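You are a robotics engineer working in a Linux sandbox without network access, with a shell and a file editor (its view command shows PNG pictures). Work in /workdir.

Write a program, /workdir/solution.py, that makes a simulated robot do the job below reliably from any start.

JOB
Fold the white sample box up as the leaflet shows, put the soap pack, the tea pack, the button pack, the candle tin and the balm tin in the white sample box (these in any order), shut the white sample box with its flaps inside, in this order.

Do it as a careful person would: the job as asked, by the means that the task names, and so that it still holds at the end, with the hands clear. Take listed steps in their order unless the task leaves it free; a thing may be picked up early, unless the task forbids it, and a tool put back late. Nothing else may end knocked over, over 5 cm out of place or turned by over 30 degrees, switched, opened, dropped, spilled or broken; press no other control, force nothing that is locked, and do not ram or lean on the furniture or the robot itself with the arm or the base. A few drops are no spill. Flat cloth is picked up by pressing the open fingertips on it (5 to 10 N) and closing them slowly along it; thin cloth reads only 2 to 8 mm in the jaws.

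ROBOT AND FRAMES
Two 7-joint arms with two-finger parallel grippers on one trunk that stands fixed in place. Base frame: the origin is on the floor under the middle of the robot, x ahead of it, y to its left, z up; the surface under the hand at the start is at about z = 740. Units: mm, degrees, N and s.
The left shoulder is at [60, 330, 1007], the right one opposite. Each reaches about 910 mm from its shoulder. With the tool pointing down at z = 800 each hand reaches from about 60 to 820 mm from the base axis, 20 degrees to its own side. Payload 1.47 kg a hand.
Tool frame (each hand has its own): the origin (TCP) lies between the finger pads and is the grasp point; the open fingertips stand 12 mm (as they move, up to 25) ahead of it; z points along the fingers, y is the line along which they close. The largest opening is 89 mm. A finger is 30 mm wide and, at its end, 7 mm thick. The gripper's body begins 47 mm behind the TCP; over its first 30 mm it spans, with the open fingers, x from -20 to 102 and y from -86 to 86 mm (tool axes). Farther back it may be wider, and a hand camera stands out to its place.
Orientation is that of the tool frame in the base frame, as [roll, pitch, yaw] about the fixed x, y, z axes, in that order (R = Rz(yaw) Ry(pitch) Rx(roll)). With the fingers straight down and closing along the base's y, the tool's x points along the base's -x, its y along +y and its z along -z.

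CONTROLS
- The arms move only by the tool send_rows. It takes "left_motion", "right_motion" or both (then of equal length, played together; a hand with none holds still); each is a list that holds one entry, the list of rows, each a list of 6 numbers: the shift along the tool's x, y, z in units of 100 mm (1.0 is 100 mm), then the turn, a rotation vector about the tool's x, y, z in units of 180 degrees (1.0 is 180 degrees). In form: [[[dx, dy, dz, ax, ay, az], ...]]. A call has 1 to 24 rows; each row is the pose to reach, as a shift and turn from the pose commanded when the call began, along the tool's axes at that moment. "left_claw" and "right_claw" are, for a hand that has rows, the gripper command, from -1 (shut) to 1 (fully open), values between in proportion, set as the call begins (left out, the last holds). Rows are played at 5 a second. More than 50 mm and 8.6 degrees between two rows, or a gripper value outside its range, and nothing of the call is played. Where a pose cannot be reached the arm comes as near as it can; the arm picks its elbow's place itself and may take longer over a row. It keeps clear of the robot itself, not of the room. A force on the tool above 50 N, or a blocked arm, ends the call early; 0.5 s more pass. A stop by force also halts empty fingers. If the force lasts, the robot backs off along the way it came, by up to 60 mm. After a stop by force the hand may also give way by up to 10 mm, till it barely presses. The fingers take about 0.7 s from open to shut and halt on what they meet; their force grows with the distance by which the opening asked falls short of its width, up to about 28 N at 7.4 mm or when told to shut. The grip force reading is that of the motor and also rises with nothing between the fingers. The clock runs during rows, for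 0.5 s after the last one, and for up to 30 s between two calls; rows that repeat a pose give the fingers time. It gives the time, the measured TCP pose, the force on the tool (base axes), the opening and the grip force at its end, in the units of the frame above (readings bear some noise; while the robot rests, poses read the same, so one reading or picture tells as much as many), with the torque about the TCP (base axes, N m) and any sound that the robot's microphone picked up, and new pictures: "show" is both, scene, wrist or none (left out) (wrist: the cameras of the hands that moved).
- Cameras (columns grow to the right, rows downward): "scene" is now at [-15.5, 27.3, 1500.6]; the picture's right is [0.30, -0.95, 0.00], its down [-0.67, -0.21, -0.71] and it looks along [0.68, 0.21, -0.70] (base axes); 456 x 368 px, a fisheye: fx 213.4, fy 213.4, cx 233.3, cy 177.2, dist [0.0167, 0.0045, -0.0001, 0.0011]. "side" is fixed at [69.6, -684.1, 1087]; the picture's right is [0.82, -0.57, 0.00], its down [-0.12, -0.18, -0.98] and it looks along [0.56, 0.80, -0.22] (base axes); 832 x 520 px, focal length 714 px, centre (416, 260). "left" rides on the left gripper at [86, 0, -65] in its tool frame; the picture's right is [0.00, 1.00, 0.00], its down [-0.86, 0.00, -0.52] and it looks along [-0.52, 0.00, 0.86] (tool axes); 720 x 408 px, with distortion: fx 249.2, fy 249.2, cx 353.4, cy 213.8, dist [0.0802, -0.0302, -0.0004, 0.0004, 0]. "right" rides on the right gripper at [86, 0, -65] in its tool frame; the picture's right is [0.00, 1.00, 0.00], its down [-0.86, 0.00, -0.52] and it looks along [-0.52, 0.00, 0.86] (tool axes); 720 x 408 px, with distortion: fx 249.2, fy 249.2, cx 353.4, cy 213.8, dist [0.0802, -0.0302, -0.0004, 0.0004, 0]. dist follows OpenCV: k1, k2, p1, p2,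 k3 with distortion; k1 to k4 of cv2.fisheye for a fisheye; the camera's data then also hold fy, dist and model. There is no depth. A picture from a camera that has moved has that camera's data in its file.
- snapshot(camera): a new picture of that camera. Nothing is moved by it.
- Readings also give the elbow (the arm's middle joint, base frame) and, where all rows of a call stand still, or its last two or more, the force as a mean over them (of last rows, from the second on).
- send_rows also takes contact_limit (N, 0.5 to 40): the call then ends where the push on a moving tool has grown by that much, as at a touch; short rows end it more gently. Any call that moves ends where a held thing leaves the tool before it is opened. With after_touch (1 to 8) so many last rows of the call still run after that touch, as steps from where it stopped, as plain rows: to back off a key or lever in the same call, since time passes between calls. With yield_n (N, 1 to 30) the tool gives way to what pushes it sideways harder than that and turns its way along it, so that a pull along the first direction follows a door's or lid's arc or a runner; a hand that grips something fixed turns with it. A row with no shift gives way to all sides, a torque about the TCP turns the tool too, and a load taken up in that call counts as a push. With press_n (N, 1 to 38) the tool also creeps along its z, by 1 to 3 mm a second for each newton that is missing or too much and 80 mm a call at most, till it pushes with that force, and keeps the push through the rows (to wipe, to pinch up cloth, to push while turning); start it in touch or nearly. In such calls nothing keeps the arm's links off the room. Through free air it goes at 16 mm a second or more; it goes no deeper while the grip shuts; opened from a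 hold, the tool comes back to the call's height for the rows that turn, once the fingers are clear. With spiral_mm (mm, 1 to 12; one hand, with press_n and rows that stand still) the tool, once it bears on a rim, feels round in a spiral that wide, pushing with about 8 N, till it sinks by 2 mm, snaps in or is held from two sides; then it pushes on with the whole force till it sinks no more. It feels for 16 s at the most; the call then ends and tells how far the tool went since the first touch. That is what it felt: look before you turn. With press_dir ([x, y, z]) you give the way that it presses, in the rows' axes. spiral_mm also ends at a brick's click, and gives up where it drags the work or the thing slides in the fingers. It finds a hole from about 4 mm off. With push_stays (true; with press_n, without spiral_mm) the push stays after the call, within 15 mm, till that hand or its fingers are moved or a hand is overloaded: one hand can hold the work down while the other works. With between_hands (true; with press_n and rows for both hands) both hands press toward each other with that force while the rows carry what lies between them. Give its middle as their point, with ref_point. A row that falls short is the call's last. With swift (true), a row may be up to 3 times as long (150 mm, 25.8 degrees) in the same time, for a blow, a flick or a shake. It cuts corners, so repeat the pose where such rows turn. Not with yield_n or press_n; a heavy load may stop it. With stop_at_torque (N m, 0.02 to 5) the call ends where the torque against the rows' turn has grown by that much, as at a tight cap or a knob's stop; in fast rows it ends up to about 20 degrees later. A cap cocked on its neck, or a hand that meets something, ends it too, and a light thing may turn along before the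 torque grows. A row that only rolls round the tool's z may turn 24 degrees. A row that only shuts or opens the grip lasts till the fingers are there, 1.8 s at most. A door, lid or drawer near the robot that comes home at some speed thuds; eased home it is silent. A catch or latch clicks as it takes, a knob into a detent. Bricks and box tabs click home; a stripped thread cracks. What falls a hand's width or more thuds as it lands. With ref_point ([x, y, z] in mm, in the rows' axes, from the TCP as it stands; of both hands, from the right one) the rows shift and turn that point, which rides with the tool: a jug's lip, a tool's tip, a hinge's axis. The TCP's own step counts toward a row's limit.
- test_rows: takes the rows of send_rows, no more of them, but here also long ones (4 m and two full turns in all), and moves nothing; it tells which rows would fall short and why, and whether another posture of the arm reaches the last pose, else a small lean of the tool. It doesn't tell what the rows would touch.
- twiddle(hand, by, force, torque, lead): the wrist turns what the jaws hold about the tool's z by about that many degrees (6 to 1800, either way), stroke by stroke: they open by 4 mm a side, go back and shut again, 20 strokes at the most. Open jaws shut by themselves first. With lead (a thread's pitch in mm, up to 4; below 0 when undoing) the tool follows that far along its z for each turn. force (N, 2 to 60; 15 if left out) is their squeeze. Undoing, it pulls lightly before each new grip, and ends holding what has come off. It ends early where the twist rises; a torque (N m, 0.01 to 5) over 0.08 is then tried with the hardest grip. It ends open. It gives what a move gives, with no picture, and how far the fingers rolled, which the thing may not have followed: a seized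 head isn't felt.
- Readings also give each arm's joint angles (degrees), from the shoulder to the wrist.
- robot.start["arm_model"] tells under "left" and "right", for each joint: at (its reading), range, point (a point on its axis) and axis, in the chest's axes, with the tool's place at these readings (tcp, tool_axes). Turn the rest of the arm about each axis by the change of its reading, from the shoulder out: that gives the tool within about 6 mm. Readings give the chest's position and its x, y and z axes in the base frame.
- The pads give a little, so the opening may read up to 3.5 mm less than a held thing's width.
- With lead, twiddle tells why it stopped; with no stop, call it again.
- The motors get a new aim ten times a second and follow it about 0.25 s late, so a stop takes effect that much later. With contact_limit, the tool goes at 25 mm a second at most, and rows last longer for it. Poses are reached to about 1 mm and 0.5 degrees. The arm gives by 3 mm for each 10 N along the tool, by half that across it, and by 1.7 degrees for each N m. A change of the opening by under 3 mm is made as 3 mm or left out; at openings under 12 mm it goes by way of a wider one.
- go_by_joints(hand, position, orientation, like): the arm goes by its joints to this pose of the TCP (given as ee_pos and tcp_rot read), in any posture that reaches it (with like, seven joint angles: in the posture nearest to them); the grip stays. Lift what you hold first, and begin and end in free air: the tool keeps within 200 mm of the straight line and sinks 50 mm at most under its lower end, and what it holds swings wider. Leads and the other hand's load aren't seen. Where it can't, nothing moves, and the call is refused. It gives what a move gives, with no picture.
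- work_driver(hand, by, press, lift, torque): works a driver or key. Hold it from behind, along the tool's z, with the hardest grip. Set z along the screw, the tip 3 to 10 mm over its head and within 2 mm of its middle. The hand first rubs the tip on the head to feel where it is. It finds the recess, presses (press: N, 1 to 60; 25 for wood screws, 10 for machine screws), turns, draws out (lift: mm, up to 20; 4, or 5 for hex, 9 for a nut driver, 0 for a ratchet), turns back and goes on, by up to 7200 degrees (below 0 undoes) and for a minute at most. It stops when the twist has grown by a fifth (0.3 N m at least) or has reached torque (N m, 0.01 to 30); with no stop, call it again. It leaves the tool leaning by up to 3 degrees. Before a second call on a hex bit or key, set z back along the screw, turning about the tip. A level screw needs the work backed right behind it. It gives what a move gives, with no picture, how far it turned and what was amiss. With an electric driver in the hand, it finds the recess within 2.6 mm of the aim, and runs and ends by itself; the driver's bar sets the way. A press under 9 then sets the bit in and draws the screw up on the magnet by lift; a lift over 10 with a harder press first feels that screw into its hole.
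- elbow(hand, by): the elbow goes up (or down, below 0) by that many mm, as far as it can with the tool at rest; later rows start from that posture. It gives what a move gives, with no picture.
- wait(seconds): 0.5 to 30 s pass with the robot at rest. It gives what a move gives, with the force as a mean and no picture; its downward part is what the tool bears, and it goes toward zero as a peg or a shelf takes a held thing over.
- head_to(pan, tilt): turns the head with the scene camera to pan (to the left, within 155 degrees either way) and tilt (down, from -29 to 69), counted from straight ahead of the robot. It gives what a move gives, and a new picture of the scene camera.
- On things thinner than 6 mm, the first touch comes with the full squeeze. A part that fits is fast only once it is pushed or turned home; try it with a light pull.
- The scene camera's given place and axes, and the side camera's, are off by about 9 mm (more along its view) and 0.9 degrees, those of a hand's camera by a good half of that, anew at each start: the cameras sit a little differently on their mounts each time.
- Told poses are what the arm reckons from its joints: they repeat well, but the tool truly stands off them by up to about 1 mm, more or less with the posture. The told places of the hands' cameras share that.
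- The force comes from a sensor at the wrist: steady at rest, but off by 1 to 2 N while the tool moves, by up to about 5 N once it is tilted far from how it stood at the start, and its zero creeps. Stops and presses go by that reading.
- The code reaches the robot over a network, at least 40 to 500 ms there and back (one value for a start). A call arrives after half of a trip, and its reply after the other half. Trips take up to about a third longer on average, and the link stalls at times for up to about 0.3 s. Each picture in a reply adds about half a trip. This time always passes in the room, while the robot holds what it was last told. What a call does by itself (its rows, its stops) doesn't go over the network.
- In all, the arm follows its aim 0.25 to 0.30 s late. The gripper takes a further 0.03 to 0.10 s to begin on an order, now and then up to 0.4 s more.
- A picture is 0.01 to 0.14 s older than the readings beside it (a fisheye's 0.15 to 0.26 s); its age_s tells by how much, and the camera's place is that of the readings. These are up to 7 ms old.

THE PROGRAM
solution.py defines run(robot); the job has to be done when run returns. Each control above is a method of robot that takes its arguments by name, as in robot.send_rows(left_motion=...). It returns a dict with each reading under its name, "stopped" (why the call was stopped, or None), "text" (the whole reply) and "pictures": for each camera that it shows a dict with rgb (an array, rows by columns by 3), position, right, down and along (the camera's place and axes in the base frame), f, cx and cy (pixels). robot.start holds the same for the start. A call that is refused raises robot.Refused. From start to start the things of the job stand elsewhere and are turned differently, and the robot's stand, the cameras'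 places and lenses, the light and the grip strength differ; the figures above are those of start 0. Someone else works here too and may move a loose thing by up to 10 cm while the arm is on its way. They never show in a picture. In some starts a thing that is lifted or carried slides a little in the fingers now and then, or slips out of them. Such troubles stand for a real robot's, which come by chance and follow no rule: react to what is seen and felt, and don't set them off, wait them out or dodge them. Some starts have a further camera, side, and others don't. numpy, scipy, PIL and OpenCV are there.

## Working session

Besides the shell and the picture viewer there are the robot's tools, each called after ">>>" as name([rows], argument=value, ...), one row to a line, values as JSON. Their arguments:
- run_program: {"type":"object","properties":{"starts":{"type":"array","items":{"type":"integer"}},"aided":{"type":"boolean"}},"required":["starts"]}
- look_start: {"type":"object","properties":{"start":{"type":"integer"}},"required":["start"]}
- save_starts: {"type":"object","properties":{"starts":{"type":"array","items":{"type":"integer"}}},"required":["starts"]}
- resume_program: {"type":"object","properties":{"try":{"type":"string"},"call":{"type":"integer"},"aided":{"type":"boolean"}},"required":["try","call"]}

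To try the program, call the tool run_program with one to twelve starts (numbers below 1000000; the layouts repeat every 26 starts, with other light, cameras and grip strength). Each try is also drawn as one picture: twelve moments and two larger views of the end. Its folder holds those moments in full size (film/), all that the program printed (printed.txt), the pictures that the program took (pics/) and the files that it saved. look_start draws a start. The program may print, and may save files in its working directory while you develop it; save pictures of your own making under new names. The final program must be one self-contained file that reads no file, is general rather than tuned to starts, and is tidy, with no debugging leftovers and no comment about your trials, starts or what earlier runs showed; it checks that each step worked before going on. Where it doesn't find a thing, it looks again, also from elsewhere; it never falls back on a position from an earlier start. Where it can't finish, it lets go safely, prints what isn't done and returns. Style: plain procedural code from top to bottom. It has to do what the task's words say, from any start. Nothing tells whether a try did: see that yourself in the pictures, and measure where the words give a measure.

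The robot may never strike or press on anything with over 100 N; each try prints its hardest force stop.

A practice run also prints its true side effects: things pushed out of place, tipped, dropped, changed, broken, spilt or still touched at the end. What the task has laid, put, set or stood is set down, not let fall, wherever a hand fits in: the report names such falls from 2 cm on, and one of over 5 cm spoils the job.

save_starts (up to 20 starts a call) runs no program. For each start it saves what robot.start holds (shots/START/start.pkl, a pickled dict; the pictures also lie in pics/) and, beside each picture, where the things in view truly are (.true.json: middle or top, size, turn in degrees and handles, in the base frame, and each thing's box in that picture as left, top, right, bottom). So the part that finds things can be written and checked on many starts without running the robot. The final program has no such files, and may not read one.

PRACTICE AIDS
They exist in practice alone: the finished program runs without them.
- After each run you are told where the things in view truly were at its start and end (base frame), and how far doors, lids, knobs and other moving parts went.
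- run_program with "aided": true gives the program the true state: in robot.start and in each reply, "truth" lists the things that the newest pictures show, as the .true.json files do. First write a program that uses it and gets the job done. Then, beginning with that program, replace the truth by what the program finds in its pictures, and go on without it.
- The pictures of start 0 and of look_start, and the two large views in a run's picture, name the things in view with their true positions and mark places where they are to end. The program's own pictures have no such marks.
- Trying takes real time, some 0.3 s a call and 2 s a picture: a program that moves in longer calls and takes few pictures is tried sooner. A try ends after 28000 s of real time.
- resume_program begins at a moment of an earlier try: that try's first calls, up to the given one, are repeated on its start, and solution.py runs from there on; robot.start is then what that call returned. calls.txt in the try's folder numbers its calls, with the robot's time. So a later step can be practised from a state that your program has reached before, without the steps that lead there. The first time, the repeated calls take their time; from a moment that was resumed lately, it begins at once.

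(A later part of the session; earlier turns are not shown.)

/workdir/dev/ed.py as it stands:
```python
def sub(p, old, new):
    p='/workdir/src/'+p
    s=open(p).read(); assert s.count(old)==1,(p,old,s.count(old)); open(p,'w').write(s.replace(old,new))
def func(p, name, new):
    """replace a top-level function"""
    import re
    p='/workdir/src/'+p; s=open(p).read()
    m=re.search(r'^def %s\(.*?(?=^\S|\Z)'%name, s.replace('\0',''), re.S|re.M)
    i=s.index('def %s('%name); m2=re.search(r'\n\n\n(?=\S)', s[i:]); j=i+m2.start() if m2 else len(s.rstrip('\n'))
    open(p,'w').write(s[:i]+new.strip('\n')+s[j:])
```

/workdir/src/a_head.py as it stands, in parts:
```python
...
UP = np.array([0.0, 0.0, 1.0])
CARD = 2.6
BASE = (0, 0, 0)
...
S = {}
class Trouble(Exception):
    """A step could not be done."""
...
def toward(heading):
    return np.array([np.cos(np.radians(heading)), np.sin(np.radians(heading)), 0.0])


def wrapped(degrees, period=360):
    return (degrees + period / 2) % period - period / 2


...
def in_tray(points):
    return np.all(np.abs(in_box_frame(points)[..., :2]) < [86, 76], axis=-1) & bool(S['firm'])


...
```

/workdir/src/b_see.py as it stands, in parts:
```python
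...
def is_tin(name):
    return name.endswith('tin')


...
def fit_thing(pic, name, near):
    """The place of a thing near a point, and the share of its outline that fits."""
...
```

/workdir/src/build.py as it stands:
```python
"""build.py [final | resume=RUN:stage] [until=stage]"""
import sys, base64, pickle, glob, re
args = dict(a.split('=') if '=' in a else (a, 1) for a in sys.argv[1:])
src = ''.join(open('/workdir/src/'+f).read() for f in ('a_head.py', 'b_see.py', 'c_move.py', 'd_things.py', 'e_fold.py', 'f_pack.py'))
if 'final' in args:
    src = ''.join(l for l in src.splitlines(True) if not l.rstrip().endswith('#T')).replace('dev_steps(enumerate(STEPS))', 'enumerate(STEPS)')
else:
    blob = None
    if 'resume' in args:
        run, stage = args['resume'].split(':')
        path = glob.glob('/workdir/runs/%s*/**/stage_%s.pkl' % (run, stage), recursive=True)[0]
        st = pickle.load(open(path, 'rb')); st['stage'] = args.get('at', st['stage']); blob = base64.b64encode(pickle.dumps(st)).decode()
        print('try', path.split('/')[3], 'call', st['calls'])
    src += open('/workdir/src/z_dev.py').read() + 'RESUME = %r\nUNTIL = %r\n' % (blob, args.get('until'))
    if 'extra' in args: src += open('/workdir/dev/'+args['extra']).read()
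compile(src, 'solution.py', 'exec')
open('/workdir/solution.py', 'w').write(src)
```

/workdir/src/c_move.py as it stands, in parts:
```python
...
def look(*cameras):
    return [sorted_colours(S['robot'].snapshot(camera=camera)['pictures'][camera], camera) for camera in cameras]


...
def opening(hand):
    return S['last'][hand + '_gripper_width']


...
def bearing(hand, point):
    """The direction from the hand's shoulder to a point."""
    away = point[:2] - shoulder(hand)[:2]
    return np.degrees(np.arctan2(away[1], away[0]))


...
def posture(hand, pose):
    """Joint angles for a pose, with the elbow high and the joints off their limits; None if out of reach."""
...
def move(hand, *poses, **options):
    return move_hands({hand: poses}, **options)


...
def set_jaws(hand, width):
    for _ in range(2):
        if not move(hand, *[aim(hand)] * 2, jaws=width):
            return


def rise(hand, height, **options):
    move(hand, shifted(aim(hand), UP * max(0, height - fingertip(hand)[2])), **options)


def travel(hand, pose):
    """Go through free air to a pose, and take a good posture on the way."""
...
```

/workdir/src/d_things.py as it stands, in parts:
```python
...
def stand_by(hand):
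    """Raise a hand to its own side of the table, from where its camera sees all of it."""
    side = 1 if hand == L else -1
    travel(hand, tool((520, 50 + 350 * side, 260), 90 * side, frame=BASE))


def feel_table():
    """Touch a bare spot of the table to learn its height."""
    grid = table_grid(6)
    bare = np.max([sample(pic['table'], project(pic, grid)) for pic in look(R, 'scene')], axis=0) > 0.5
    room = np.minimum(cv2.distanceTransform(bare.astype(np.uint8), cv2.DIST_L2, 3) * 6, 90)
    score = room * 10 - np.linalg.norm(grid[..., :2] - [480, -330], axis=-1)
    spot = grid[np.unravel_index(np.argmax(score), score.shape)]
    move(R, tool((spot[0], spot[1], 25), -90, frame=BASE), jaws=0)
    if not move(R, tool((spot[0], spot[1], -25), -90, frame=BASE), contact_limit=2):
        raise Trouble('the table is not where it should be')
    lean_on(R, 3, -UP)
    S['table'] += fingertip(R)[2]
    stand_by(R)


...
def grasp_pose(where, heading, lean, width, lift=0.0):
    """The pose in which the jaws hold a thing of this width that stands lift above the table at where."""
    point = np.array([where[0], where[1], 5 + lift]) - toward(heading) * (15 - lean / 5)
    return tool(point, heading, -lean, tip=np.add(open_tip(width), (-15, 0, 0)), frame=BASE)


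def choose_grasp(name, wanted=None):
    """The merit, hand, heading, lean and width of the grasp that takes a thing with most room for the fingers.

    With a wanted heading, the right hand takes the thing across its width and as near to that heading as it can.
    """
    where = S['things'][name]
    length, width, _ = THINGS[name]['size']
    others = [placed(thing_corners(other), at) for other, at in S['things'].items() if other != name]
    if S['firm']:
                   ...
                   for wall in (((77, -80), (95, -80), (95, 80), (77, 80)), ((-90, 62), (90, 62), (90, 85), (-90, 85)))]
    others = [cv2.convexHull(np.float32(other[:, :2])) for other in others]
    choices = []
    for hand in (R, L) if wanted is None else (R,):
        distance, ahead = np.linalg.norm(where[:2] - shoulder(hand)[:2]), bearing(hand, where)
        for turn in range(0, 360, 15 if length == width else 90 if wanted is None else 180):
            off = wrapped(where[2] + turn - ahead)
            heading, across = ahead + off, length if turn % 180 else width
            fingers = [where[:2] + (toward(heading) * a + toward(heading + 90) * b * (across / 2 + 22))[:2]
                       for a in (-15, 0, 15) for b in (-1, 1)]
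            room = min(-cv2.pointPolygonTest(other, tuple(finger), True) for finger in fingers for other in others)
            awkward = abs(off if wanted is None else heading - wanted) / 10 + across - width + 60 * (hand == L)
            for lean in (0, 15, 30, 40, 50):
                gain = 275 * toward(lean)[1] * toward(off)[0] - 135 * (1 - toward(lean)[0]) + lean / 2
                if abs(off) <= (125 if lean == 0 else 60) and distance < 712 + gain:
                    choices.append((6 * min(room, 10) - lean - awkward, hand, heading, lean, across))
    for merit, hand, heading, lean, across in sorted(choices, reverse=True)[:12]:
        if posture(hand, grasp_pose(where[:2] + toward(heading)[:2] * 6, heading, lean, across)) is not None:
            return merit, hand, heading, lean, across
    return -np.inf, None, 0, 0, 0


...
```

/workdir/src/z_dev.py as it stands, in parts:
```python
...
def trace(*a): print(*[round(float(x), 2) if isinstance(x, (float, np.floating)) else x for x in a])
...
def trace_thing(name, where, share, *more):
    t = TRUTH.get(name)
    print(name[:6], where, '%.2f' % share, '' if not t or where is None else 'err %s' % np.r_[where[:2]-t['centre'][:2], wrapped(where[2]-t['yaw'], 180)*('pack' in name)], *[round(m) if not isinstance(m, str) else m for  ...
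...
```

```bash
cd /workdir; cat > dev/e4.py <<'E'
import sys; sys.path.insert(0,'/workdir/dev')
from ed import *
sub('d_things.py',"-25), -90, frame=BASE), contact_limit=2)","-18), -90, frame=BASE), step=2, contact_limit=2)")
sub('d_things.py',"(across / 2 + 22))","(across / 2 + 24))")
sub('d_things.py','''    for merit, hand, heading, lean, across in sorted(choices, reverse=True)[:12]:
        if posture(hand, grasp_pose(where[:2] + toward(heading)[:2] * 6, heading, lean, across)) is not None:
            return merit, hand, heading, lean, across
''','''    for merit, hand, heading, lean, across in sorted(choices, reverse=True)[:30]:
        pose = grasp_pose(where[:2] + toward(bearing(hand, where))[:2] * 6, heading, lean, across)
        if posture(hand, drawn_back(pose, 80, 50)) is not None and posture(hand, pose) is not None:
            return merit, hand, heading, lean, across
''')
sub('d_things.py','''def choose_grasp(''','''def drawn_back(pose, distance, height=0):
    return pose[0] - pose[1][:, 2] * distance + UP * height, pose[1]


def choose_grasp(''')
func('d_things.py','pick_up','''
def hover_over(name, wanted):
    """Bring a hand over a thing and measure it from there. Gives the hand, heading, lean and width to take it with."""
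    for _ in range(3):
        _, hand, heading, lean, width = choose_grasp(name, wanted)
        if hand is None:
            raise Trouble(f'the {name} lies out of reach')
        was = S['things'][name]
        pose = grasp_pose(was, heading, lean, width)
        travel(hand, drawn_back(pose, 80, 50))
        move(hand, drawn_back(pose, 70), jaws=width + (14 if in_tray(was) else 25))
        where, share = fit_thing(look(hand)[0], name, was)
        trace_thing(name, where, share, hand, heading, lean, width)  #T
        if share < 0.3:
            break
        S['things'][name] = where
        turned = 0 if is_tin(name) else wrapped(where[2] - was[2], 180)
        if np.linalg.norm(where[:2] - was[:2]) < 30 and abs(turned) < 25:
            return hand, heading + turned, lean, width
        if hand == L:
            stand_by(L)
    return None


def pick_up(name, wanted=None):
    """Take a thing and lift it a little. Gives the hand, heading, lean and width of the grasp; None if it missed."""
    grasp = hover_over(name, wanted)
    if grasp:
        hand, heading, lean, width = grasp
        where = S['things'][name]
        pose = grasp_pose(where, heading, lean, width, CARD * in_tray(where))
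        move(hand, drawn_back(pose, 50), drawn_back(pose, 22))
        if not move(hand, pose, step=4, contact_limit=4):
            set_jaws(hand, 0)
            trace('held', opening(hand))  #T
            if abs(opening(hand) - width + 1) < 4 and not move(hand, grasp_pose(where, heading, lean, width, 30)):
                return grasp
            set_jaws(hand, width + 14)
        rise(hand, 80)
    return None
''')
E
python3 dev/e4.py; cd src; python3 build.py
```

```text
(no output)
```

>>> run_program(starts=[7,8,9,11,13,14,15,16], aided=true)

```text
start 7: the program ran to its end; ended at 1210 s after 525 calls; force stops 0; side effects: none; picture: runs/062_start7/film.png
truly, at the start (base frame, mm): white sample box middle [595.0, 222.0, 741.0], turned 11.0 degrees; soap pack middle [522.0, -216.0, 749.0], turned -23.0 degrees; white sample box inside top [595.0, 224.0, 743.0], turned 11.0 degrees; tea pack middle [744.0, -138.0, 749.0], turned 117.0 degrees; button pack middle [601.0, -28.0, 748.0], turned -116.0 degrees; candle tin middle [718.0, -13.0, 749.0], turned -86.0 degrees; balm tin middle [634.0, -198.0, 749.0], turned -6.0 degrees; white sample box left side middle [484.0, 200.0, 741.0], turned to -0.0 degrees (shut 90.0, open 0.0); white sample box left front ear middle [504.0, 100.0, 741.0], turned to -0.0 degrees (shut 90.0, open 0.0); white sample box left back ear middle [464.0, 301.0, 741.0], turned to 0.0 degrees (shut 90.0, open 0.0); white sample box front wall middle [615.0, 121.0, 741.0], turned to -0.0 degrees (shut 90.0, open 0.0); white sample box wall top middle [621.0, 91.0, 741.0], turned to -0.0 degrees (shut 90.0, open 0.0); white sample box inner wall middle [627.0, 63.0, 741.0], turned to -0.0 degrees (shut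 90.0, open 0.0); white sample box back wall middle [575.0, 323.0, 741.0], turned to -0.0 degrees (shut 90.0, open 0.0); white sample box left lid wing middle [455.0, 403.0, 741.0], turned to 0.0 degrees (shut 90.0, open 0.0); white sample box lid middle [556.0, 420.0, 741.0], turned to 0.0 degrees (shut 90.0, open 0.0)
truly, at the end (base frame, mm): white sample box middle [468.0, -138.0, 741.0], turned 0.0 degrees; soap pack middle [414.0, -161.0, 752.0], turned -90.0 degrees; white sample box inside top [468.0, -136.0, 743.0], turned 0.0 degrees; tea pack middle [523.0, -160.0, 752.0], turned 91.0 degrees; button pack middle [464.0, -160.0, 751.0], turned -180.0 degrees; candle tin middle [437.0, -101.0, 752.0], turned -119.0 degrees; balm tin middle [501.0, -101.0, 752.0], turned -24.0 degrees; white sample box wall top middle [469.0, -211.0, 795.0], turned to 88.3 degrees (shut 90.0, open 0.0); white sample box right front ear middle [526.0, -211.0, 768.0], turned to 89.6 degrees (shut 90.0, open 0.0); white sample box lid flap middle [469.0, -203.0, 776.0], turned to 88.4 degrees (shut 90.0, open 0.0); white sample box front wall middle [469.0, -215.0, 768.0], turned to 89.5 degrees (shut 90.0, open 0.0); white sample box inner wall middle [469.0, -207.0, 769.0], turned to 90.9 degrees (shut 90.0, open 0.0); white sample box lid middle [468.0, -130.0, 796.0], turned to 91.1 degrees (shut 90.0, open 0.0); white sample box left front ear middle [411.0, -212.0, 768.0], turned to 89.6 degrees (shut 90.0, open 0.0); white sample box right lid wing middle [550.0, -134.0, 776.0], turned to 89.4 degrees (shut 90.0, open 0.0); white sample box right side middle [555.0, -137.0, 768.0], turned to 89.5 degrees (shut 90.0, open 0.0)
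truly, parts that move: white sample box left side turns from 90 (shut) to 0 (open) degrees: -0 at the start, -0 to 146.9 on the way, 89.4 at the end; white sample box left front ear turns from 90 (shut) to 0 (open) degrees: -0 at the start, -28 to 150.6 on the way, 89.6 at the end; white sample box left back ear turns from 90 (shut) to 0 (open) degrees: 0 at the start, -27.9 to 152 on the way, 90 at the end; white sample box front wall turns from 90 (shut) to 0 (open) degrees: -0 at the start, -0 to 90.5 on the way, 89.5 at the end; white sample box wall top turns from 90 (shut) to 0 (open) degrees: -0 at the start, -0.1 to 98.2 on the way, 88.3 at the end; white sample box inner wall turns from 90 (shut) to 0 (open) degrees: -0 at the start, -1.5 to 109.6 on the way, 90.9 at the end; white sample box back wall turns from 90 (shut) to 0 (open) degrees: -0 at the start, -0.6 to 90.5 on the way, 87.5 at the end; white sample box left lid wing turns from 90 (shut) to 0 (open) degrees: 0 at the start, 0 to 147 on the way, 88 at the end
STOP @286 stopped in row 1 (right hand): the held thing left the tool; the commanded pose is now the measured one @286
The box is folded, packed and shut. @525

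start 8: the program ran to its end; ended at 1160 s after 574 calls; force stops 0; side effects: none; picture: runs/062_start8/film.png
truly, at the start (base frame, mm): white sample box middle [548.0, 175.0, 741.0], turned 103.0 degrees; soap pack middle [593.0, -64.0, 749.0], turned 115.0 degrees; white sample box inside top [546.0, 175.0, 743.0], turned 103.0 degrees; tea pack middle [664.0, -14.0, 749.0], turned 91.0 degrees; button pack middle [688.0, -111.0, 748.0], turned 172.0 degrees; candle tin middle [647.0, -259.0, 749.0], turned -101.0 degrees; balm tin middle [572.0, -194.0, 749.0], turned 14.0 degrees; white sample box back wall middle [448.0, 151.0, 741.0], turned to -0.0 degrees (shut 90.0, open 0.0); white sample box left back ear middle [475.0, 41.0, 741.0], turned to 0.0 degrees (shut 90.0, open 0.0); white sample box lid middle [352.0, 128.0, 741.0], turned to 0.0 degrees (shut 90.0, open 0.0); white sample box left lid wing middle [373.0, 28.0, 741.0], turned to 0.0 degrees (shut 90.0, open 0.0); white sample box left side middle [575.0, 65.0, 741.0], turned to -0.0 degrees (shut 90.0, open 0.0); white sample box right back ear middle [422.0, 261.0, 741.0], turned to 0.0 degrees (shut 90.0, open 0.0); white sample box right lid wing middle [325.0, 227.0, 741.0], turned to 0.0 degrees (shut 90.0, open 0.0); white sample box right side middle [522.0, 285.0, 741.0], turned to -0.0 degrees (shut 90.0, open 0.0); white sample box lid flap middle [262.0, 106.0, 741.0], turned to 0.0 degrees (shut 90.0, open 0.0)
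truly, at the end (base frame, mm): white sample box middle [469.0, -135.0, 741.0], turned 1.0 degrees; soap pack middle [414.0, -159.0, 752.0], turned 90.0 degrees; white sample box inside top [469.0, -133.0, 743.0], turned 1.0 degrees; tea pack middle [523.0, -158.0, 752.0], turned 91.0 degrees; button pack middle [466.0, -157.0, 751.0], turned -180.0 degrees; candle tin middle [435.0, -100.0, 752.0], turned -101.0 degrees; balm tin middle [501.0, -97.0, 752.0], turned -14.0 degrees; white sample box wall top middle [470.0, -209.0, 795.0], turned to 87.9 degrees (shut 90.0, open 0.0); white sample box lid flap middle [470.0, -200.0, 778.0], turned to 88.9 degrees (shut 90.0, open 0.0); white sample box right front ear middle [528.0, -208.0, 768.0], turned to 89.6 degrees (shut 90.0, open 0.0); white sample box front wall middle [470.0, -212.0, 768.0], turned to 89.5 degrees (shut 90.0, open 0.0); white sample box inner wall middle [470.0, -205.0, 769.0], turned to 91.3 degrees (shut 90.0, open 0.0); white sample box lid middle [469.0, -128.0, 797.0], turned to 90.5 degrees (shut 90.0, open 0.0); white sample box left front ear middle [413.0, -209.0, 768.0], turned to 89.6 degrees (shut 90.0, open 0.0); white sample box right lid wing middle [551.0, -131.0, 777.0], turned to 90.1 degrees (shut 90.0, open 0.0); white sample box right side middle [556.0, -134.0, 768.0], turned to 89.4 degrees (shut 90.0, open 0.0)
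truly, parts that move: white sample box back wall turns from 90 (shut) to 0 (open) degrees: -0 at the start, -0.2 to 90.5 on the way, 87.5 at the end; white sample box left back ear turns from 90 (shut) to 0 (open) degrees: 0 at the start, -27.9 to 152.4 on the way, 89.8 at the end; white sample box lid turns from 90 (shut) to 0 (open) degrees: 0 at the start, -0.4 to 91.4 on the way, 90.5 at the end; white sample box left lid wing turns from 90 (shut) to 0 (open) degrees: 0 at the start, 0 to 149.7 on the way, 89.1 at the end; white sample box left side turns from 90 (shut) to 0 (open) degrees: -0 at the start, -0 to 146.7 on the way, 89.1 at the end; white sample box right back ear turns from 90 (shut) to 0 (open) degrees: 0 at the start, -25.9 to 151.6 on the way, 89.8 at the end; white sample box right lid wing turns from 90 (shut) to 0 (open) degrees: 0 at the start, 0 to 151.2 on the way, 90.1 at the end; white sample box right side turns from 90 (shut) to 0 (open) degrees: -0 at the start, -0 to 145.6 on the way, 89.4 at the end
The box is folded, packed and shut. @574

start 9: the program ran to its end; ended at 969 s after 508 calls; force stops 0; side effects: none; picture: runs/062_start9/film.png
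truly, at the start (base frame, mm): white sample box middle [518.0, 163.0, 741.0], turned 64.0 degrees; soap pack middle [719.0, -222.0, 749.0], turned 110.0 degrees; white sample box inside top [516.0, 164.0, 743.0], turned 64.0 degrees; tea pack middle [461.0, -155.0, 749.0], turned 119.0 degrees; button pack middle [798.0, -128.0, 748.0], turned 56.0 degrees; candle tin middle [672.0, -130.0, 749.0], turned -166.0 degrees; balm tin middle [550.0, -227.0, 749.0], turned 48.0 degrees; white sample box left back ear middle [376.0, 106.0, 741.0], turned to 0.0 degrees (shut 90.0, open 0.0); white sample box left front ear middle [561.0, 16.0, 741.0], turned to -0.0 degrees (shut 90.0, open 0.0); white sample box left lid wing middle [289.0, 160.0, 741.0], turned to 0.0 degrees (shut 90.0, open 0.0); white sample box left side middle [468.0, 61.0, 741.0], turned to -0.0 degrees (shut 90.0, open 0.0); white sample box back wall middle [425.0, 208.0, 741.0], turned to -0.0 degrees (shut 90.0, open 0.0); white sample box lid middle [337.0, 250.0, 741.0], turned to 0.0 degrees (shut 90.0, open 0.0); white sample box lid flap middle [252.0, 291.0, 741.0], turned to 0.0 degrees (shut 90.0, open 0.0); white sample box right back ear middle [475.0, 309.0, 741.0], turned to 0.0 degrees (shut 90.0, open 0.0); white sample box front wall middle [611.0, 118.0, 741.0], turned to -0.0 degrees (shut 90.0, open 0.0)
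truly, at the end (base frame, mm): white sample box middle [469.0, -138.0, 741.0], turned 0.0 degrees; soap pack middle [417.0, -161.0, 752.0], turned 91.0 degrees; white sample box inside top [469.0, -136.0, 743.0], turned 0.0 degrees; tea pack middle [525.0, -162.0, 752.0], turned 91.0 degrees; button pack middle [467.0, -159.0, 751.0], turned 1.0 degrees; candle tin middle [436.0, -102.0, 752.0], turned -176.0 degrees; balm tin middle [502.0, -100.0, 752.0], turned 25.0 degrees; white sample box wall top middle [470.0, -211.0, 795.0], turned to 89.4 degrees (shut 90.0, open 0.0); white sample box lid flap middle [470.0, -203.0, 778.0], turned to 88.9 degrees (shut 90.0, open 0.0); white sample box right front ear middle [527.0, -211.0, 768.0], turned to 89.6 degrees (shut 90.0, open 0.0); white sample box front wall middle [470.0, -215.0, 768.0], turned to 89.5 degrees (shut 90.0, open 0.0); white sample box inner wall middle [470.0, -207.0, 768.0], turned to 89.8 degrees (shut 90.0, open 0.0); white sample box lid middle [469.0, -130.0, 797.0], turned to 90.5 degrees (shut 90.0, open 0.0); white sample box left front ear middle [413.0, -212.0, 768.0], turned to 89.6 degrees (shut 90.0, open 0.0); white sample box right lid wing middle [552.0, -134.0, 777.0], turned to 88.7 degrees (shut 90.0, open 0.0); white sample box right side middle [556.0, -137.0, 768.0], turned to 89.5 degrees (shut 90.0, open 0.0)
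truly, parts that move: white sample box left back ear turns from 90 (shut) to 0 (open) degrees: 0 at the start, -26.9 to 151.7 on the way, 89.7 at the end; white sample box left front ear turns from 90 (shut) to 0 (open) degrees: -0 at the start, -27 to 149.7 on the way, 89.6 at the end; white sample box left lid wing turns from 90 (shut) to 0 (open) degrees: 0 at the start, 0 to 147.2 on the way, 88 at the end; white sample box left side turns from 90 (shut) to 0 (open) degrees: -0 at the start, -0 to 145.9 on the way, 89.2 at the end; white sample box back wall turns from 90 (shut) to 0 (open) degrees: -0 at the start, -0.4 to 90.5 on the way, 87.5 at the end; white sample box lid turns from 90 (shut) to 0 (open) degrees: 0 at the start, -0.5 to 92.1 on the way, 90.5 at the end; white sample box lid flap turns from 90 (shut) to 0 (open) degrees: 0 at the start, 0 to 140.7 on the way, 88.9 at the end; white sample box right back ear turns from 90 (shut) to 0 (open) degrees: 0 at the start, -27.9 to 151.1 on the way, 89.7 at the end
The box is folded, packed and shut. @508

start 11: the program ran to its end; ended at 1097 s after 505 calls; force stops 0; side effects: none; picture: runs/062_start11/film.png
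truly, at the start (base frame, mm): white sample box middle [520.0, 192.0, 741.0], turned 68.0 degrees; soap pack middle [701.0, -16.0, 749.0], turned 176.0 degrees; white sample box inside top [519.0, 192.0, 743.0], turned 68.0 degrees; tea pack middle [396.0, -119.0, 749.0], turned 26.0 degrees; button pack middle [701.0, -120.0, 748.0], turned -9.0 degrees; candle tin middle [546.0, -59.0, 749.0], turned 73.0 degrees; balm tin middle [475.0, -40.0, 749.0], turned 104.0 degrees; white sample box back wall middle [425.0, 231.0, 741.0], turned to -0.0 degrees (shut 90.0, open 0.0); white sample box left back ear middle [382.0, 126.0, 741.0], turned to 0.0 degrees (shut 90.0, open 0.0); white sample box lid middle [334.0, 268.0, 741.0], turned to 0.0 degrees (shut 90.0, open 0.0); white sample box left lid wing middle [292.0, 175.0, 741.0], turned to 0.0 degrees (shut 90.0, open 0.0); white sample box left side middle [477.0, 87.0, 741.0], turned to -0.0 degrees (shut 90.0, open 0.0); white sample box right back ear middle [468.0, 335.0, 741.0], turned to 0.0 degrees (shut 90.0, open 0.0); white sample box right lid wing middle [370.0, 364.0, 741.0], turned to 0.0 degrees (shut 90.0, open 0.0); white sample box right side middle [563.0, 296.0, 741.0], turned to -0.0 degrees (shut 90.0, open 0.0); white sample box lid flap middle [248.0, 304.0, 741.0], turned to 0.0 degrees (shut 90.0, open 0.0)
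truly, at the end (base frame, mm): white sample box middle [473.0, -137.0, 741.0], turned 1.0 degrees; soap pack middle [419.0, -160.0, 752.0], turned 91.0 degrees; white sample box inside top [473.0, -135.0, 743.0], turned 1.0 degrees; tea pack middle [528.0, -157.0, 752.0], turned -89.0 degrees; button pack middle [472.0, -157.0, 751.0], turned 1.0 degrees; candle tin middle [438.0, -102.0, 752.0], turned 50.0 degrees; balm tin middle [504.0, -100.0, 752.0], turned 65.0 degrees; white sample box wall top middle [474.0, -211.0, 795.0], turned to 89.4 degrees (shut 90.0, open 0.0); white sample box lid flap middle [474.0, -202.0, 780.0], turned to 89.5 degrees (shut 90.0, open 0.0); white sample box right front ear middle [532.0, -209.0, 768.0], turned to 89.6 degrees (shut 90.0, open 0.0); white sample box front wall middle [474.0, -214.0, 768.0], turned to 89.5 degrees (shut 90.0, open 0.0); white sample box inner wall middle [474.0, -207.0, 768.0], turned to 89.8 degrees (shut 90.0, open 0.0); white sample box lid middle [473.0, -130.0, 798.0], turned to 89.7 degrees (shut 90.0, open 0.0); white sample box left front ear middle [417.0, -212.0, 768.0], turned to 89.6 degrees (shut 90.0, open 0.0); white sample box right lid wing middle [555.0, -132.0, 778.0], turned to 89.8 degrees (shut 90.0, open 0.0); white sample box right side middle [560.0, -135.0, 768.0], turned to 89.3 degrees (shut 90.0, open 0.0)
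truly, parts that move: white sample box back wall turns from 90 (shut) to 0 (open) degrees: -0 at the start, -0.2 to 90.5 on the way, 87.4 at the end; white sample box left back ear turns from 90 (shut) to 0 (open) degrees: 0 at the start, -29.1 to 151.7 on the way, 90 at the end; white sample box lid turns from 90 (shut) to 0 (open) degrees: 0 at the start, -0.4 to 90.5 on the way, 89.7 at the end; white sample box left lid wing turns from 90 (shut) to 0 (open) degrees: 0 at the start, 0 to 147.3 on the way, 87.9 at the end; white sample box left side turns from 90 (shut) to 0 (open) degrees: -0 at the start, -0 to 147.1 on the way, 89.2 at the end; white sample box right back ear turns from 90 (shut) to 0 (open) degrees: 0 at the start, -26 to 152.4 on the way, 90 at the end; white sample box right lid wing turns from 90 (shut) to 0 (open) degrees: 0 at the start, 0 to 150.8 on the way, 89.8 at the end; white sample box right side turns from 90 (shut) to 0 (open) degrees: -0 at the start, -0 to 145.6 on the way, 89.3 at the end
The box is folded, packed and shut. @505

start 13: the program ran to its end; ended at 1030 s after 537 calls; force stops 0; side effects: none; picture: runs/062_start13/film.png
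truly, at the start (base frame, mm): white sample box middle [572.0, 226.0, 741.0], turned 23.0 degrees; soap pack middle [571.0, -132.0, 749.0], turned -89.0 degrees; white sample box inside top [572.0, 228.0, 743.0], turned 23.0 degrees; tea pack middle [385.0, -4.0, 749.0], turned 68.0 degrees; button pack middle [723.0, -194.0, 748.0], turned 101.0 degrees; candle tin middle [442.0, -200.0, 749.0], turned 79.0 degrees; balm tin middle [685.0, -106.0, 749.0], turned -69.0 degrees; white sample box left side middle [468.0, 182.0, 741.0], turned to -0.0 degrees (shut 90.0, open 0.0); white sample box left back ear middle [428.0, 277.0, 741.0], turned to 0.0 degrees (shut 90.0, open 0.0); white sample box left front ear middle [508.0, 88.0, 741.0], turned to -0.0 degrees (shut 90.0, open 0.0); white sample box back wall middle [532.0, 321.0, 741.0], turned to -0.0 degrees (shut 90.0, open 0.0); white sample box front wall middle [613.0, 131.0, 741.0], turned to -0.0 degrees (shut 90.0, open 0.0); white sample box left lid wing middle [399.0, 375.0, 741.0], turned to 0.0 degrees (shut 90.0, open 0.0); white sample box wall top middle [624.0, 103.0, 741.0], turned to -0.0 degrees (shut 90.0, open 0.0); white sample box inner wall middle [636.0, 76.0, 741.0], turned to -0.0 degrees (shut 90.0, open 0.0); white sample box lid middle [494.0, 411.0, 741.0], turned to 0.0 degrees (shut 90.0, open 0.0)
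truly, at the end (base frame, mm): white sample box middle [462.0, -129.0, 741.0], turned 0.0 degrees; soap pack middle [407.0, -154.0, 752.0], turned -90.0 degrees; white sample box inside top [462.0, -128.0, 743.0], turned 0.0 degrees; tea pack middle [514.0, -151.0, 752.0], turned -90.0 degrees; button pack middle [458.0, -153.0, 751.0], turned 180.0 degrees; candle tin middle [427.0, -94.0, 752.0], turned 63.0 degrees; balm tin middle [493.0, -93.0, 752.0], turned -102.0 degrees; white sample box wall top middle [463.0, -203.0, 795.0], turned to 88.9 degrees (shut 90.0, open 0.0); white sample box right front ear middle [520.0, -202.0, 768.0], turned to 89.6 degrees (shut 90.0, open 0.0); white sample box lid flap middle [462.0, -195.0, 776.0], turned to 88.4 degrees (shut 90.0, open 0.0); white sample box front wall middle [463.0, -206.0, 768.0], turned to 89.5 degrees (shut 90.0, open 0.0); white sample box inner wall middle [463.0, -199.0, 769.0], turned to 90.4 degrees (shut 90.0, open 0.0); white sample box lid middle [462.0, -122.0, 796.0], turned to 91.1 degrees (shut 90.0, open 0.0); white sample box left front ear middle [405.0, -203.0, 768.0], turned to 89.6 degrees (shut 90.0, open 0.0); white sample box right lid wing middle [544.0, -125.0, 776.0], turned to 90.3 degrees (shut 90.0, open 0.0); white sample box right side middle [549.0, -129.0, 768.0], turned to 89.4 degrees (shut 90.0, open 0.0)
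truly, parts that move: white sample box left side turns from 90 (shut) to 0 (open) degrees: -0 at the start, -0 to 146 on the way, 89.1 at the end; white sample box left back ear turns from 90 (shut) to 0 (open) degrees: 0 at the start, -27.3 to 151.4 on the way, 89.6 at the end; white sample box left front ear turns from 90 (shut) to 0 (open) degrees: -0 at the start, -27.3 to 150.5 on the way, 89.6 at the end; white sample box back wall turns from 90 (shut) to 0 (open) degrees: -0 at the start, -0.2 to 90.5 on the way, 87.5 at the end; white sample box front wall turns from 90 (shut) to 0 (open) degrees: -0 at the start, -0 to 90.5 on the way, 89.5 at the end; white sample box left lid wing turns from 90 (shut) to 0 (open) degrees: 0 at the start, 0 to 148.2 on the way, 88.1 at the end; white sample box wall top turns from 90 (shut) to 0 (open) degrees: -0 at the start, -0 to 97.6 on the way, 88.9 at the end; white sample box inner wall turns from 90 (shut) to 0 (open) degrees: -0 at the start, -1.5 to 107.1 on the way, 90.4 at the end
The box is folded, packed and shut. @537

start 14: the program ran to its end; ended at 1209 s after 621 calls; force stops 2, the hardest at 50 N; side effects: none; picture: runs/062_start14/film.png
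truly, at the start (base frame, mm): white sample box middle [556.0, 205.0, 741.0], turned 22.0 degrees; soap pack middle [476.0, -149.0, 749.0], turned -93.0 degrees; white sample box inside top [556.0, 206.0, 743.0], turned 22.0 degrees; tea pack middle [551.0, -76.0, 749.0], turned -80.0 degrees; button pack middle [422.0, -25.0, 748.0], turned -128.0 degrees; candle tin middle [785.0, -98.0, 749.0], turned -62.0 degrees; balm tin middle [370.0, -113.0, 749.0], turned 70.0 degrees; white sample box left side middle [451.0, 163.0, 741.0], turned to -0.0 degrees (shut 90.0, open 0.0); white sample box left front ear middle [490.0, 68.0, 741.0], turned to -0.0 degrees (shut 90.0, open 0.0); white sample box left back ear middle [413.0, 258.0, 741.0], turned to 0.0 degrees (shut 90.0, open 0.0); white sample box front wall middle [595.0, 109.0, 741.0], turned to -0.0 degrees (shut 90.0, open 0.0); white sample box back wall middle [518.0, 301.0, 741.0], turned to -0.0 degrees (shut 90.0, open 0.0); white sample box wall top middle [606.0, 81.0, 741.0], turned to -0.0 degrees (shut 90.0, open 0.0); white sample box inner wall middle [617.0, 54.0, 741.0], turned to -0.0 degrees (shut 90.0, open 0.0); white sample box left lid wing middle [385.0, 357.0, 741.0], turned to 0.0 degrees (shut 90.0, open 0.0); white sample box right side middle [661.0, 247.0, 741.0], turned to -0.0 degrees (shut 90.0, open 0.0)
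truly, at the end (base frame, mm): white sample box middle [469.0, -137.0, 741.0], turned 0.0 degrees; soap pack middle [416.0, -160.0, 752.0], turned -91.0 degrees; white sample box inside top [469.0, -135.0, 743.0], turned 0.0 degrees; tea pack middle [524.0, -160.0, 752.0], turned -90.0 degrees; button pack middle [466.0, -159.0, 751.0], turned -180.0 degrees; candle tin middle [435.0, -102.0, 752.0], turned -77.0 degrees; balm tin middle [501.0, -101.0, 752.0], turned 42.0 degrees; white sample box wall top middle [469.0, -210.0, 795.0], turned to 89.2 degrees (shut 90.0, open 0.0); white sample box lid flap middle [469.0, -202.0, 778.0], turned to 89.0 degrees (shut 90.0, open 0.0); white sample box right front ear middle [527.0, -210.0, 768.0], turned to 89.6 degrees (shut 90.0, open 0.0); white sample box front wall middle [469.0, -213.0, 768.0], turned to 89.5 degrees (shut 90.0, open 0.0); white sample box inner wall middle [469.0, -206.0, 768.0], turned to 90.0 degrees (shut 90.0, open 0.0); white sample box lid middle [469.0, -129.0, 797.0], turned to 90.5 degrees (shut 90.0, open 0.0); white sample box left front ear middle [412.0, -210.0, 768.0], turned to 89.6 degrees (shut 90.0, open 0.0); white sample box right lid wing middle [550.0, -133.0, 777.0], turned to 91.4 degrees (shut 90.0, open 0.0); white sample box right side middle [556.0, -136.0, 768.0], turned to 89.5 degrees (shut 90.0, open 0.0)
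truly, parts that move: white sample box left side turns from 90 (shut) to 0 (open) degrees: -0 at the start, -0 to 146.5 on the way, 89.2 at the end; white sample box left front ear turns from 90 (shut) to 0 (open) degrees: -0 at the start, -27.9 to 151.3 on the way, 89.6 at the end; white sample box left back ear turns from 90 (shut) to 0 (open) degrees: 0 at the start, -27.9 to 152.4 on the way, 89.9 at the end; white sample box front wall turns from 90 (shut) to 0 (open) degrees: -0 at the start, -0 to 90.5 on the way, 89.5 at the end; white sample box back wall turns from 90 (shut) to 0 (open) degrees: -0 at the start, -0.2 to 90.5 on the way, 87.5 at the end; white sample box wall top turns from 90 (shut) to 0 (open) degrees: -0 at the start, -0 to 97.7 on the way, 89.2 at the end; white sample box inner wall turns from 90 (shut) to 0 (open) degrees: -0 at the start, -0 to 109.4 on the way, 90 at the end; white sample box left lid wing turns from 90 (shut) to 0 (open) degrees: 0 at the start, 0 to 148.9 on the way, 88.6 at the end
STOP @86 stopped in row 4 (left hand): the force on the tool passed its limit at 50 N (the readings are from after the  @86
Trouble: a hand ran into something @86
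STOP @207 stopped in row 5 (left hand): the force on the tool passed its limit at 50 N (the readings are from after the  @207
Trouble: a hand ran into something @207
The box is folded, packed and shut. @621

start 15: the program ran to its end; ended at 1177 s after 666 calls; force stops 0; side effects: none; picture: runs/062_start15/film.png
truly, at the start (base frame, mm): white sample box middle [492.0, 57.0, 741.0], turned 69.0 degrees; soap pack middle [739.0, -103.0, 749.0], turned -47.0 degrees; white sample box inside top [491.0, 58.0, 743.0], turned 69.0 degrees; tea pack middle [492.0, -211.0, 749.0], turned -173.0 degrees; button pack middle [691.0, -318.0, 748.0], turned -99.0 degrees; candle tin middle [449.0, -125.0, 749.0], turned 82.0 degrees; balm tin middle [621.0, -138.0, 749.0], turned -5.0 degrees; white sample box right back ear middle [437.0, 199.0, 741.0], turned to 0.0 degrees (shut 90.0, open 0.0); white sample box back wall middle [396.0, 94.0, 741.0], turned to -0.0 degrees (shut 90.0, open 0.0); white sample box right side middle [533.0, 163.0, 741.0], turned to -0.0 degrees (shut 90.0, open 0.0); white sample box right lid wing middle [338.0, 226.0, 741.0], turned to 0.0 degrees (shut 90.0, open 0.0); white sample box lid middle [304.0, 129.0, 741.0], turned to 0.0 degrees (shut 90.0, open 0.0); white sample box left back ear middle [356.0, -12.0, 741.0], turned to 0.0 degrees (shut 90.0, open 0.0); white sample box right front ear middle [629.0, 126.0, 741.0], turned to -0.0 degrees (shut 90.0, open 0.0); white sample box left side middle [452.0, -48.0, 741.0], turned to -0.0 degrees (shut 90.0, open 0.0); white sample box front wall middle [589.0, 21.0, 741.0], turned to -0.0 degrees (shut 90.0, open 0.0)
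truly, at the end (base frame, mm): white sample box middle [425.0, 62.0, 741.0], turned -6.0 degrees; soap pack middle [494.0, -402.0, 749.0], turned -74.0 degrees; white sample box inside top [425.0, 64.0, 743.0], turned -6.0 degrees; tea pack middle [491.0, -299.0, 749.0], turned 176.0 degrees; button pack middle [691.0, -318.0, 748.0], turned -99.0 degrees; candle tin middle [592.0, -399.0, 749.0], turned 46.0 degrees; balm tin middle [591.0, -301.0, 749.0], turned -21.0 degrees; white sample box inner wall middle [417.0, -24.0, 806.0], turned to 33.3 degrees (shut 90.0, open 0.0); white sample box wall top middle [414.0, -46.0, 787.0], turned to 56.5 degrees (shut 90.0, open 0.0); white sample box lid middle [445.0, 262.0, 742.0], turned to -0.0 degrees (shut 90.0, open 0.0); white sample box front wall middle [416.0, -31.0, 763.0], turned to 51.9 degrees (shut 90.0, open 0.0); white sample box right back ear middle [491.0, 130.0, 770.0], turned to 88.1 degrees (shut 90.0, open 0.0); white sample box left back ear middle [374.0, 141.0, 769.0], turned to 88.4 degrees (shut 90.0, open 0.0); white sample box right front ear middle [476.0, -18.0, 770.0], turned to 87.9 degrees (shut 90.0, open 0.0); white sample box left front ear middle [360.0, -6.0, 769.0], turned to 87.9 degrees (shut 90.0, open 0.0); white sample box back wall middle [435.0, 165.0, 742.0], turned to 0.0 degrees (shut 90.0, open 0.0)
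truly, parts that move: white sample box right back ear turns from 90 (shut) to 0 (open) degrees: 0 at the start, -23.7 to 152.3 on the way, 88.1 at the end; white sample box back wall turns from 90 (shut) to 0 (open) degrees: -0 at the start, -0 to 0.3 on the way, 0 at the end; white sample box right side turns from 90 (shut) to 0 (open) degrees: -0 at the start, -0 to 144.8 on the way, 86.3 at the end; white sample box right lid wing turns from 90 (shut) to 0 (open) degrees: 0 at the start, 0 to 0.1 on the way, 0.1 at the end; white sample box lid turns from 90 (shut) to 0 (open) degrees: 0 at the start, -0.1 to 0.5 on the way, -0 at the end; white sample box left back ear turns from 90 (shut) to 0 (open) degrees: 0 at the start, -27.9 to 151.9 on the way, 88.4 at the end; white sample box right front ear turns from 90 (shut) to 0 (open) degrees: -0 at the start, -23.8 to 150.9 on the way, 87.9 at the end; white sample box left side turns from 90 (shut) to 0 (open) degrees: -0 at the start, -0 to 146.8 on the way, 87.7 at the end
Trouble: the front wall would not roll over and lock @386
Trouble: the front wall would not roll over and lock @516
Trouble: the front wall would not roll over and lock @662
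Not done: rolling the front wall over the ears, making room for the lid, folding the lid's wings and flap, raising the back wall, packing the five things, shutting the box @666

start 16: the program ran to its end; ended at 1027 s after 534 calls; force stops 0; side effects: none; picture: runs/062_start16/film.png
truly, at the start (base frame, mm): white sample box middle [522.0, 226.0, 741.0], turned 71.0 degrees; soap pack middle [562.0, -31.0, 749.0], turned 84.0 degrees; white sample box inside top [520.0, 227.0, 743.0], turned 71.0 degrees; tea pack middle [442.0, -53.0, 749.0], turned 34.0 degrees; button pack middle [729.0, -140.0, 748.0], turned 12.0 degrees; candle tin middle [708.0, 10.0, 749.0], turned 114.0 degrees; balm tin middle [575.0, -137.0, 749.0], turned 24.0 degrees; white sample box back wall middle [425.0, 261.0, 741.0], turned to -0.0 degrees (shut 90.0, open 0.0); white sample box lid middle [332.0, 293.0, 741.0], turned to 0.0 degrees (shut 90.0, open 0.0); white sample box left back ear middle [388.0, 154.0, 741.0], turned to 0.0 degrees (shut 90.0, open 0.0); white sample box left lid wing middle [295.0, 198.0, 741.0], turned to 0.0 degrees (shut 90.0, open 0.0); white sample box right back ear middle [463.0, 367.0, 741.0], turned to 0.0 degrees (shut 90.0, open 0.0); white sample box right lid wing middle [363.0, 391.0, 741.0], turned to 0.0 degrees (shut 90.0, open 0.0); white sample box left front ear middle [581.0, 86.0, 741.0], turned to -0.0 degrees (shut 90.0, open 0.0); white sample box left side middle [484.0, 120.0, 741.0], turned to -0.0 degrees (shut 90.0, open 0.0); white sample box lid flap middle [244.0, 324.0, 741.0], turned to 0.0 degrees (shut 90.0, open 0.0)
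truly, at the end (base frame, mm): white sample box middle [469.0, -144.0, 741.0], turned 0.0 degrees; soap pack middle [414.0, -164.0, 752.0], turned -91.0 degrees; white sample box inside top [469.0, -142.0, 743.0], turned 0.0 degrees; tea pack middle [522.0, -167.0, 752.0], turned -90.0 degrees; button pack middle [466.0, -166.0, 751.0], turned -1.0 degrees; candle tin middle [437.0, -109.0, 752.0], turned 91.0 degrees; balm tin middle [501.0, -107.0, 752.0], turned 3.0 degrees; white sample box wall top middle [469.0, -217.0, 795.0], turned to 89.5 degrees (shut 90.0, open 0.0); white sample box lid flap middle [469.0, -209.0, 777.0], turned to 88.7 degrees (shut 90.0, open 0.0); white sample box right front ear middle [527.0, -217.0, 768.0], turned to 89.6 degrees (shut 90.0, open 0.0); white sample box front wall middle [469.0, -221.0, 768.0], turned to 89.5 degrees (shut 90.0, open 0.0); white sample box inner wall middle [469.0, -214.0, 768.0], turned to 89.8 degrees (shut 90.0, open 0.0); white sample box lid middle [469.0, -137.0, 797.0], turned to 90.7 degrees (shut 90.0, open 0.0); white sample box left front ear middle [412.0, -217.0, 768.0], turned to 89.6 degrees (shut 90.0, open 0.0); white sample box right lid wing middle [551.0, -140.0, 777.0], turned to 89.7 degrees (shut 90.0, open 0.0); white sample box right side middle [556.0, -144.0, 768.0], turned to 89.4 degrees (shut 90.0, open 0.0)
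truly, parts that move: white sample box back wall turns from 90 (shut) to 0 (open) degrees: -0 at the start, -0.2 to 90.5 on the way, 87.5 at the end; white sample box lid turns from 90 (shut) to 0 (open) degrees: 0 at the start, -0.4 to 91.4 on the way, 90.7 at the end; white sample box left back ear turns from 90 (shut) to 0 (open) degrees: 0 at the start, -29.6 to 153.4 on the way, 90 at the end; white sample box left lid wing turns from 90 (shut) to 0 (open) degrees: 0 at the start, -0.1 to 146.6 on the way, 88 at the end; white sample box right back ear turns from 90 (shut) to 0 (open) degrees: 0 at the start, -21.9 to 150.2 on the way, 90 at the end; white sample box right lid wing turns from 90 (shut) to 0 (open) degrees: 0 at the start, 0 to 150.7 on the way, 89.7 at the end; white sample box left front ear turns from 90 (shut) to 0 (open) degrees: -0 at the start, -29.6 to 150 on the way, 89.6 at the end; white sample box left side turns from 90 (shut) to 0 (open) degrees: -0 at the start, -0 to 147.3 on the way, 89.2 at the end
The box is folded, packed and shut. @534
```

```bash
cd /workdir/runs; echo "### 15"; sed -n '/== square/,$p' 062_start15/log.txt | cut -c1-150 | head -42; echo "### 14"; grep -B4 -A3 '^STOP' 062_start14/log.txt | cut -c1-140; sed -n '80,87p;201,208p' 062_start14/calls.txt | tr '\n' ';'
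```

```text
### 15
== square_sides @260 t=476 cpu 26
box [450.5  29.1  -3.6] 0.99 err [ 0.5 -0.9  0.4]  @266
== fold_front @266 t=485 cpu 26
  edge r [  -0.  -190.3   39.1] F[  0. -10.   2.] l [-0.4 31.3  7.5] F[-3. -1. 29.] FW=7 WT=14 IW=14
  left r [  -0.8 -213.4   29.7] F[ 0. -1. -0.] l [-0.4 31.7  7.4] F[-3. -0. 30.] FW=1 WT=-0 IW=-0
  caught r [   0.6 -202.7    0.1] F[ 0. -3.  3.] l [-0.3 31.7  7.4] F[-2. -1. 29.] 
  scoop r [   0.9 -180.1   17. ] F[ 0. -1. -0.] l [-0.3 31.7  7.4] F[-3. -0. 29.] 
  up r [ -0.7 -92.1  88.2] F[ 0. -1. -0.] l [-0.3 31.7  7.4] F[-2. -1. 29.] 
  bent r [  0.8 -47.   56. ] F[ 1. -1. -0.] l [-0.2 31.7  7.4] F[-2. -1. 29.] 
box [448.7  32.8  -3.9] 1.00 err [ 0.7 -0.2  0.1]  @296
  edge r [  -0.5 -190.6   38.6] F[  0. -11.   2.] l [-0.3 32.8  7.1] F[-4. -1. 29.] FW=8 WT=14 IW=13
  left r [   0.5 -214.4   30.9] F[ 0. -1. -0.] l [-0.4 33.4  7.3] F[-2. -1. 29.] FW=1 WT=-0 IW=-0
  caught r [   0.7 -205.3    0.2] F[ 0. -4.  5.] l [-0.3 33.4  7.3] F[-2. -1. 28.] 
  scoop r [  -0.1 -183.3   16.4] F[ 0. -1. -0.] l [-0.3 33.4  7.3] F[-2. -1. 28.] 
  up r [ -0.1 -90.7  88.4] F[ 0. -1. -0.] l [-0.3 33.4  7.3] F[-2. -1. 28.] 
  bent r [ -0.4 -47.5  55.5] F[ 1. -1. -0.] l [-0.2 33.4  7.3] F[-2. -1. 28.] 
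box [447.3  36.4  -4.3] 1.00 err [ 0.3 -0.6 -0.3]  @326
  edge r [  -0.2 -191.1   38.6] F[ -0. -10.   2.] l [-0.2 32.3  7.4] F[-4. -1. 29.] FW=8 WT=14 IW=13
  left r [  -0.4 -215.    30.2] F[ 0. -1. -0.] l [ 0.2 33.2  7.3] F[-5. -0. 30.] FW=1 WT=-0 IW=-0
  caught r [   0.7 -205.8   -0. ] F[-1. -5.  6.] l [ 0.2 33.3  7.3] F[-4. -1. 29.] 
  scoop r [  -0.5 -184.7   15.7] F[ 1. -2. -0.] l [ 0.3 33.2  7.3] F[-3. -1. 28.] 
  up r [  1.5 -92.   88.5] F[ 1. -2. -0.] l [ 0.4 33.2  7.4] F[-4. -1. 29.] 
  bent r [  1.  -49.4  56. ] F[ 1. -2.  0.] l [ 0.4 33.2  7.4] F[-4. -1. 29.] 
box [446.   40.   -4.6] 1.00 err [-0.  -1.   0.4]  @356
  edge r [   0.8 -190.9   37.9] F[  1. -10.   2.] l [ 0.3 32.3  7.3] F[-4. -2. 30.] FW=7 WT=14 IW=13
  left r [   0.2 -215.3   30.6] F[ 1. -2. -0.] l [ 0.9 32.7  7.2] F[-4. -1. 30.] FW=1 WT=-0 IW=-0
  caught r [   0.5 -208.5    0.2] F[-2. -5.  9.] l [ 0.9 32.7  7.2] F[-3. -1. 29.] 
  scoop r [   0.8 -188.5   15.3] F[ 0. -1. -0.] l [ 1.  32.7  7.2] F[-3. -1. 29.] 
  up r [  0.3 -91.3  88.1] F[ 0. -2. -0.] l [ 1.  32.7  7.2] F[-3. -1. 30.] 
  bent r [  0.1 -47.7  55.5] F[ 0. -2. -0.] l [ 1.1 32.7  7.2] F[-3. -1. 29.] 
box [444.8  43.4  -4.9] 1.00 err [-0.2 -0.6  0.1]  @386
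Trouble: the front wall would not roll over and lock
box [444.8  42.6  -4.9] 1.00 err [-0.2 -1.4  0.1]  @396
  edge r [  -0.7 -191.    38.4] F[ -0. -12.   2.] l [ 0.1 30.3  7.3] F[-1.  0. 28.] FW=8 WT=14 IW=13
  left r [  -0.1 -214.7   30.6] F[ 0. -2. -0.] l [ 0.1 30.5  7.4] F[-1.  0. 29.] FW=1 WT=-0 IW=-0
  caught r [   1.2 -206.5   -0.1] F[-0. -5.  4.] l [ 0.2 30.5  7.4] F[-1.  0. 28.] 
  scoop r [  -0.2 -186.6   15.9] F[ 0. -2. -0.] l [ 0.2 30.5  7.4] F[-1.  0. 29.] 
  up r [  0.5 -91.6  88. ] F[ 0. -2. -0.] l [ 0.2 30.5  7.4] F[-1. -0. 29.] 
  bent r [  0.6 -48.9  56. ] F[ 0. -2. -0.] l [ 0.2 30.4  7.4] F[-1. -0. 29.] 
box [441.3  45.3  -5. ] 1.00 err [ 0.3 -0.7 -0. ]  @426
  edge r [   0.6 -191.4   39.1] F[ -1. -11.   2.] l [-0.  31.5  7.5] F[ 0.  0. 28.] FW=8 WT=14 IW=13
  left r [  -0.1 -214.7   29.7] F[ 0. -2. -0.] l [ 0.1 31.8  7.4] F[-0.  1. 28.] FW=1 WT=-0 IW=-0
### 14
button [ 691.9 -398.9    5.9] 1.00 err [0.9 1.1 0.9] @80
candle [ 473.8 -300.2    3. ] 1.00 err [ 3.8 -0.2  0. ] @80
balm t [ 688.8 -301.3   11.5] 1.00 err [-0.2 -2.3 -0. ] @80
== bring_blank @80 t=140 cpu 8
STOP @86 stopped in row 4 (left hand): the force on the tool passed its limit at 50 N (the readings are from after the 
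Trouble: a hand ran into something
box [561.1 205.1  18.4] 0.97 err [ 1.1  1.1 -0.6]  @96
box [569.8 204.6   5.9] 0.98 err [-5.2  1.6 -0.1]  @105
--
box [507.5  20.9   6.7] 0.98 err [-5.5  0.9 -0.3]  @182
box [478.   22.7   7.2] 1.00 err [-4.   1.7 -0.8]  @189
box [507.   21.2   6.6] 0.98 err [-5.   1.2 -0.4]  @196
box [479.5  21.8   7. ] 1.00 err [-4.5  1.8  0. ]  @203
STOP @207 stopped in row 5 (left hand): the force on the tool passed its limit at 50 N (the readings are from after the 
Trouble: a hand ran into something
box [486.5  17.    5.3] 0.99 err [ 0.5 -2.   0.3]  @217
== calibrate @219 t=372 cpu 17
80 140.7 s snapshot;81 142.7 s send_rows;82 144.7 s go_by_joints;83 148.1 s send_rows;84 149.7 s send_rows;85 151.4 s send_rows;86 152.9 s send_rows;87 155.2 s send_rows;201 342.6 s send_rows;202 344.6 s send_rows;203 344.9 s snapshot;204 349.3 s send_rows;205 350.9 s send_rows;206 352.7 s send_rows;207 354.2 s send_rows;208 355.8 s send_rows;
```

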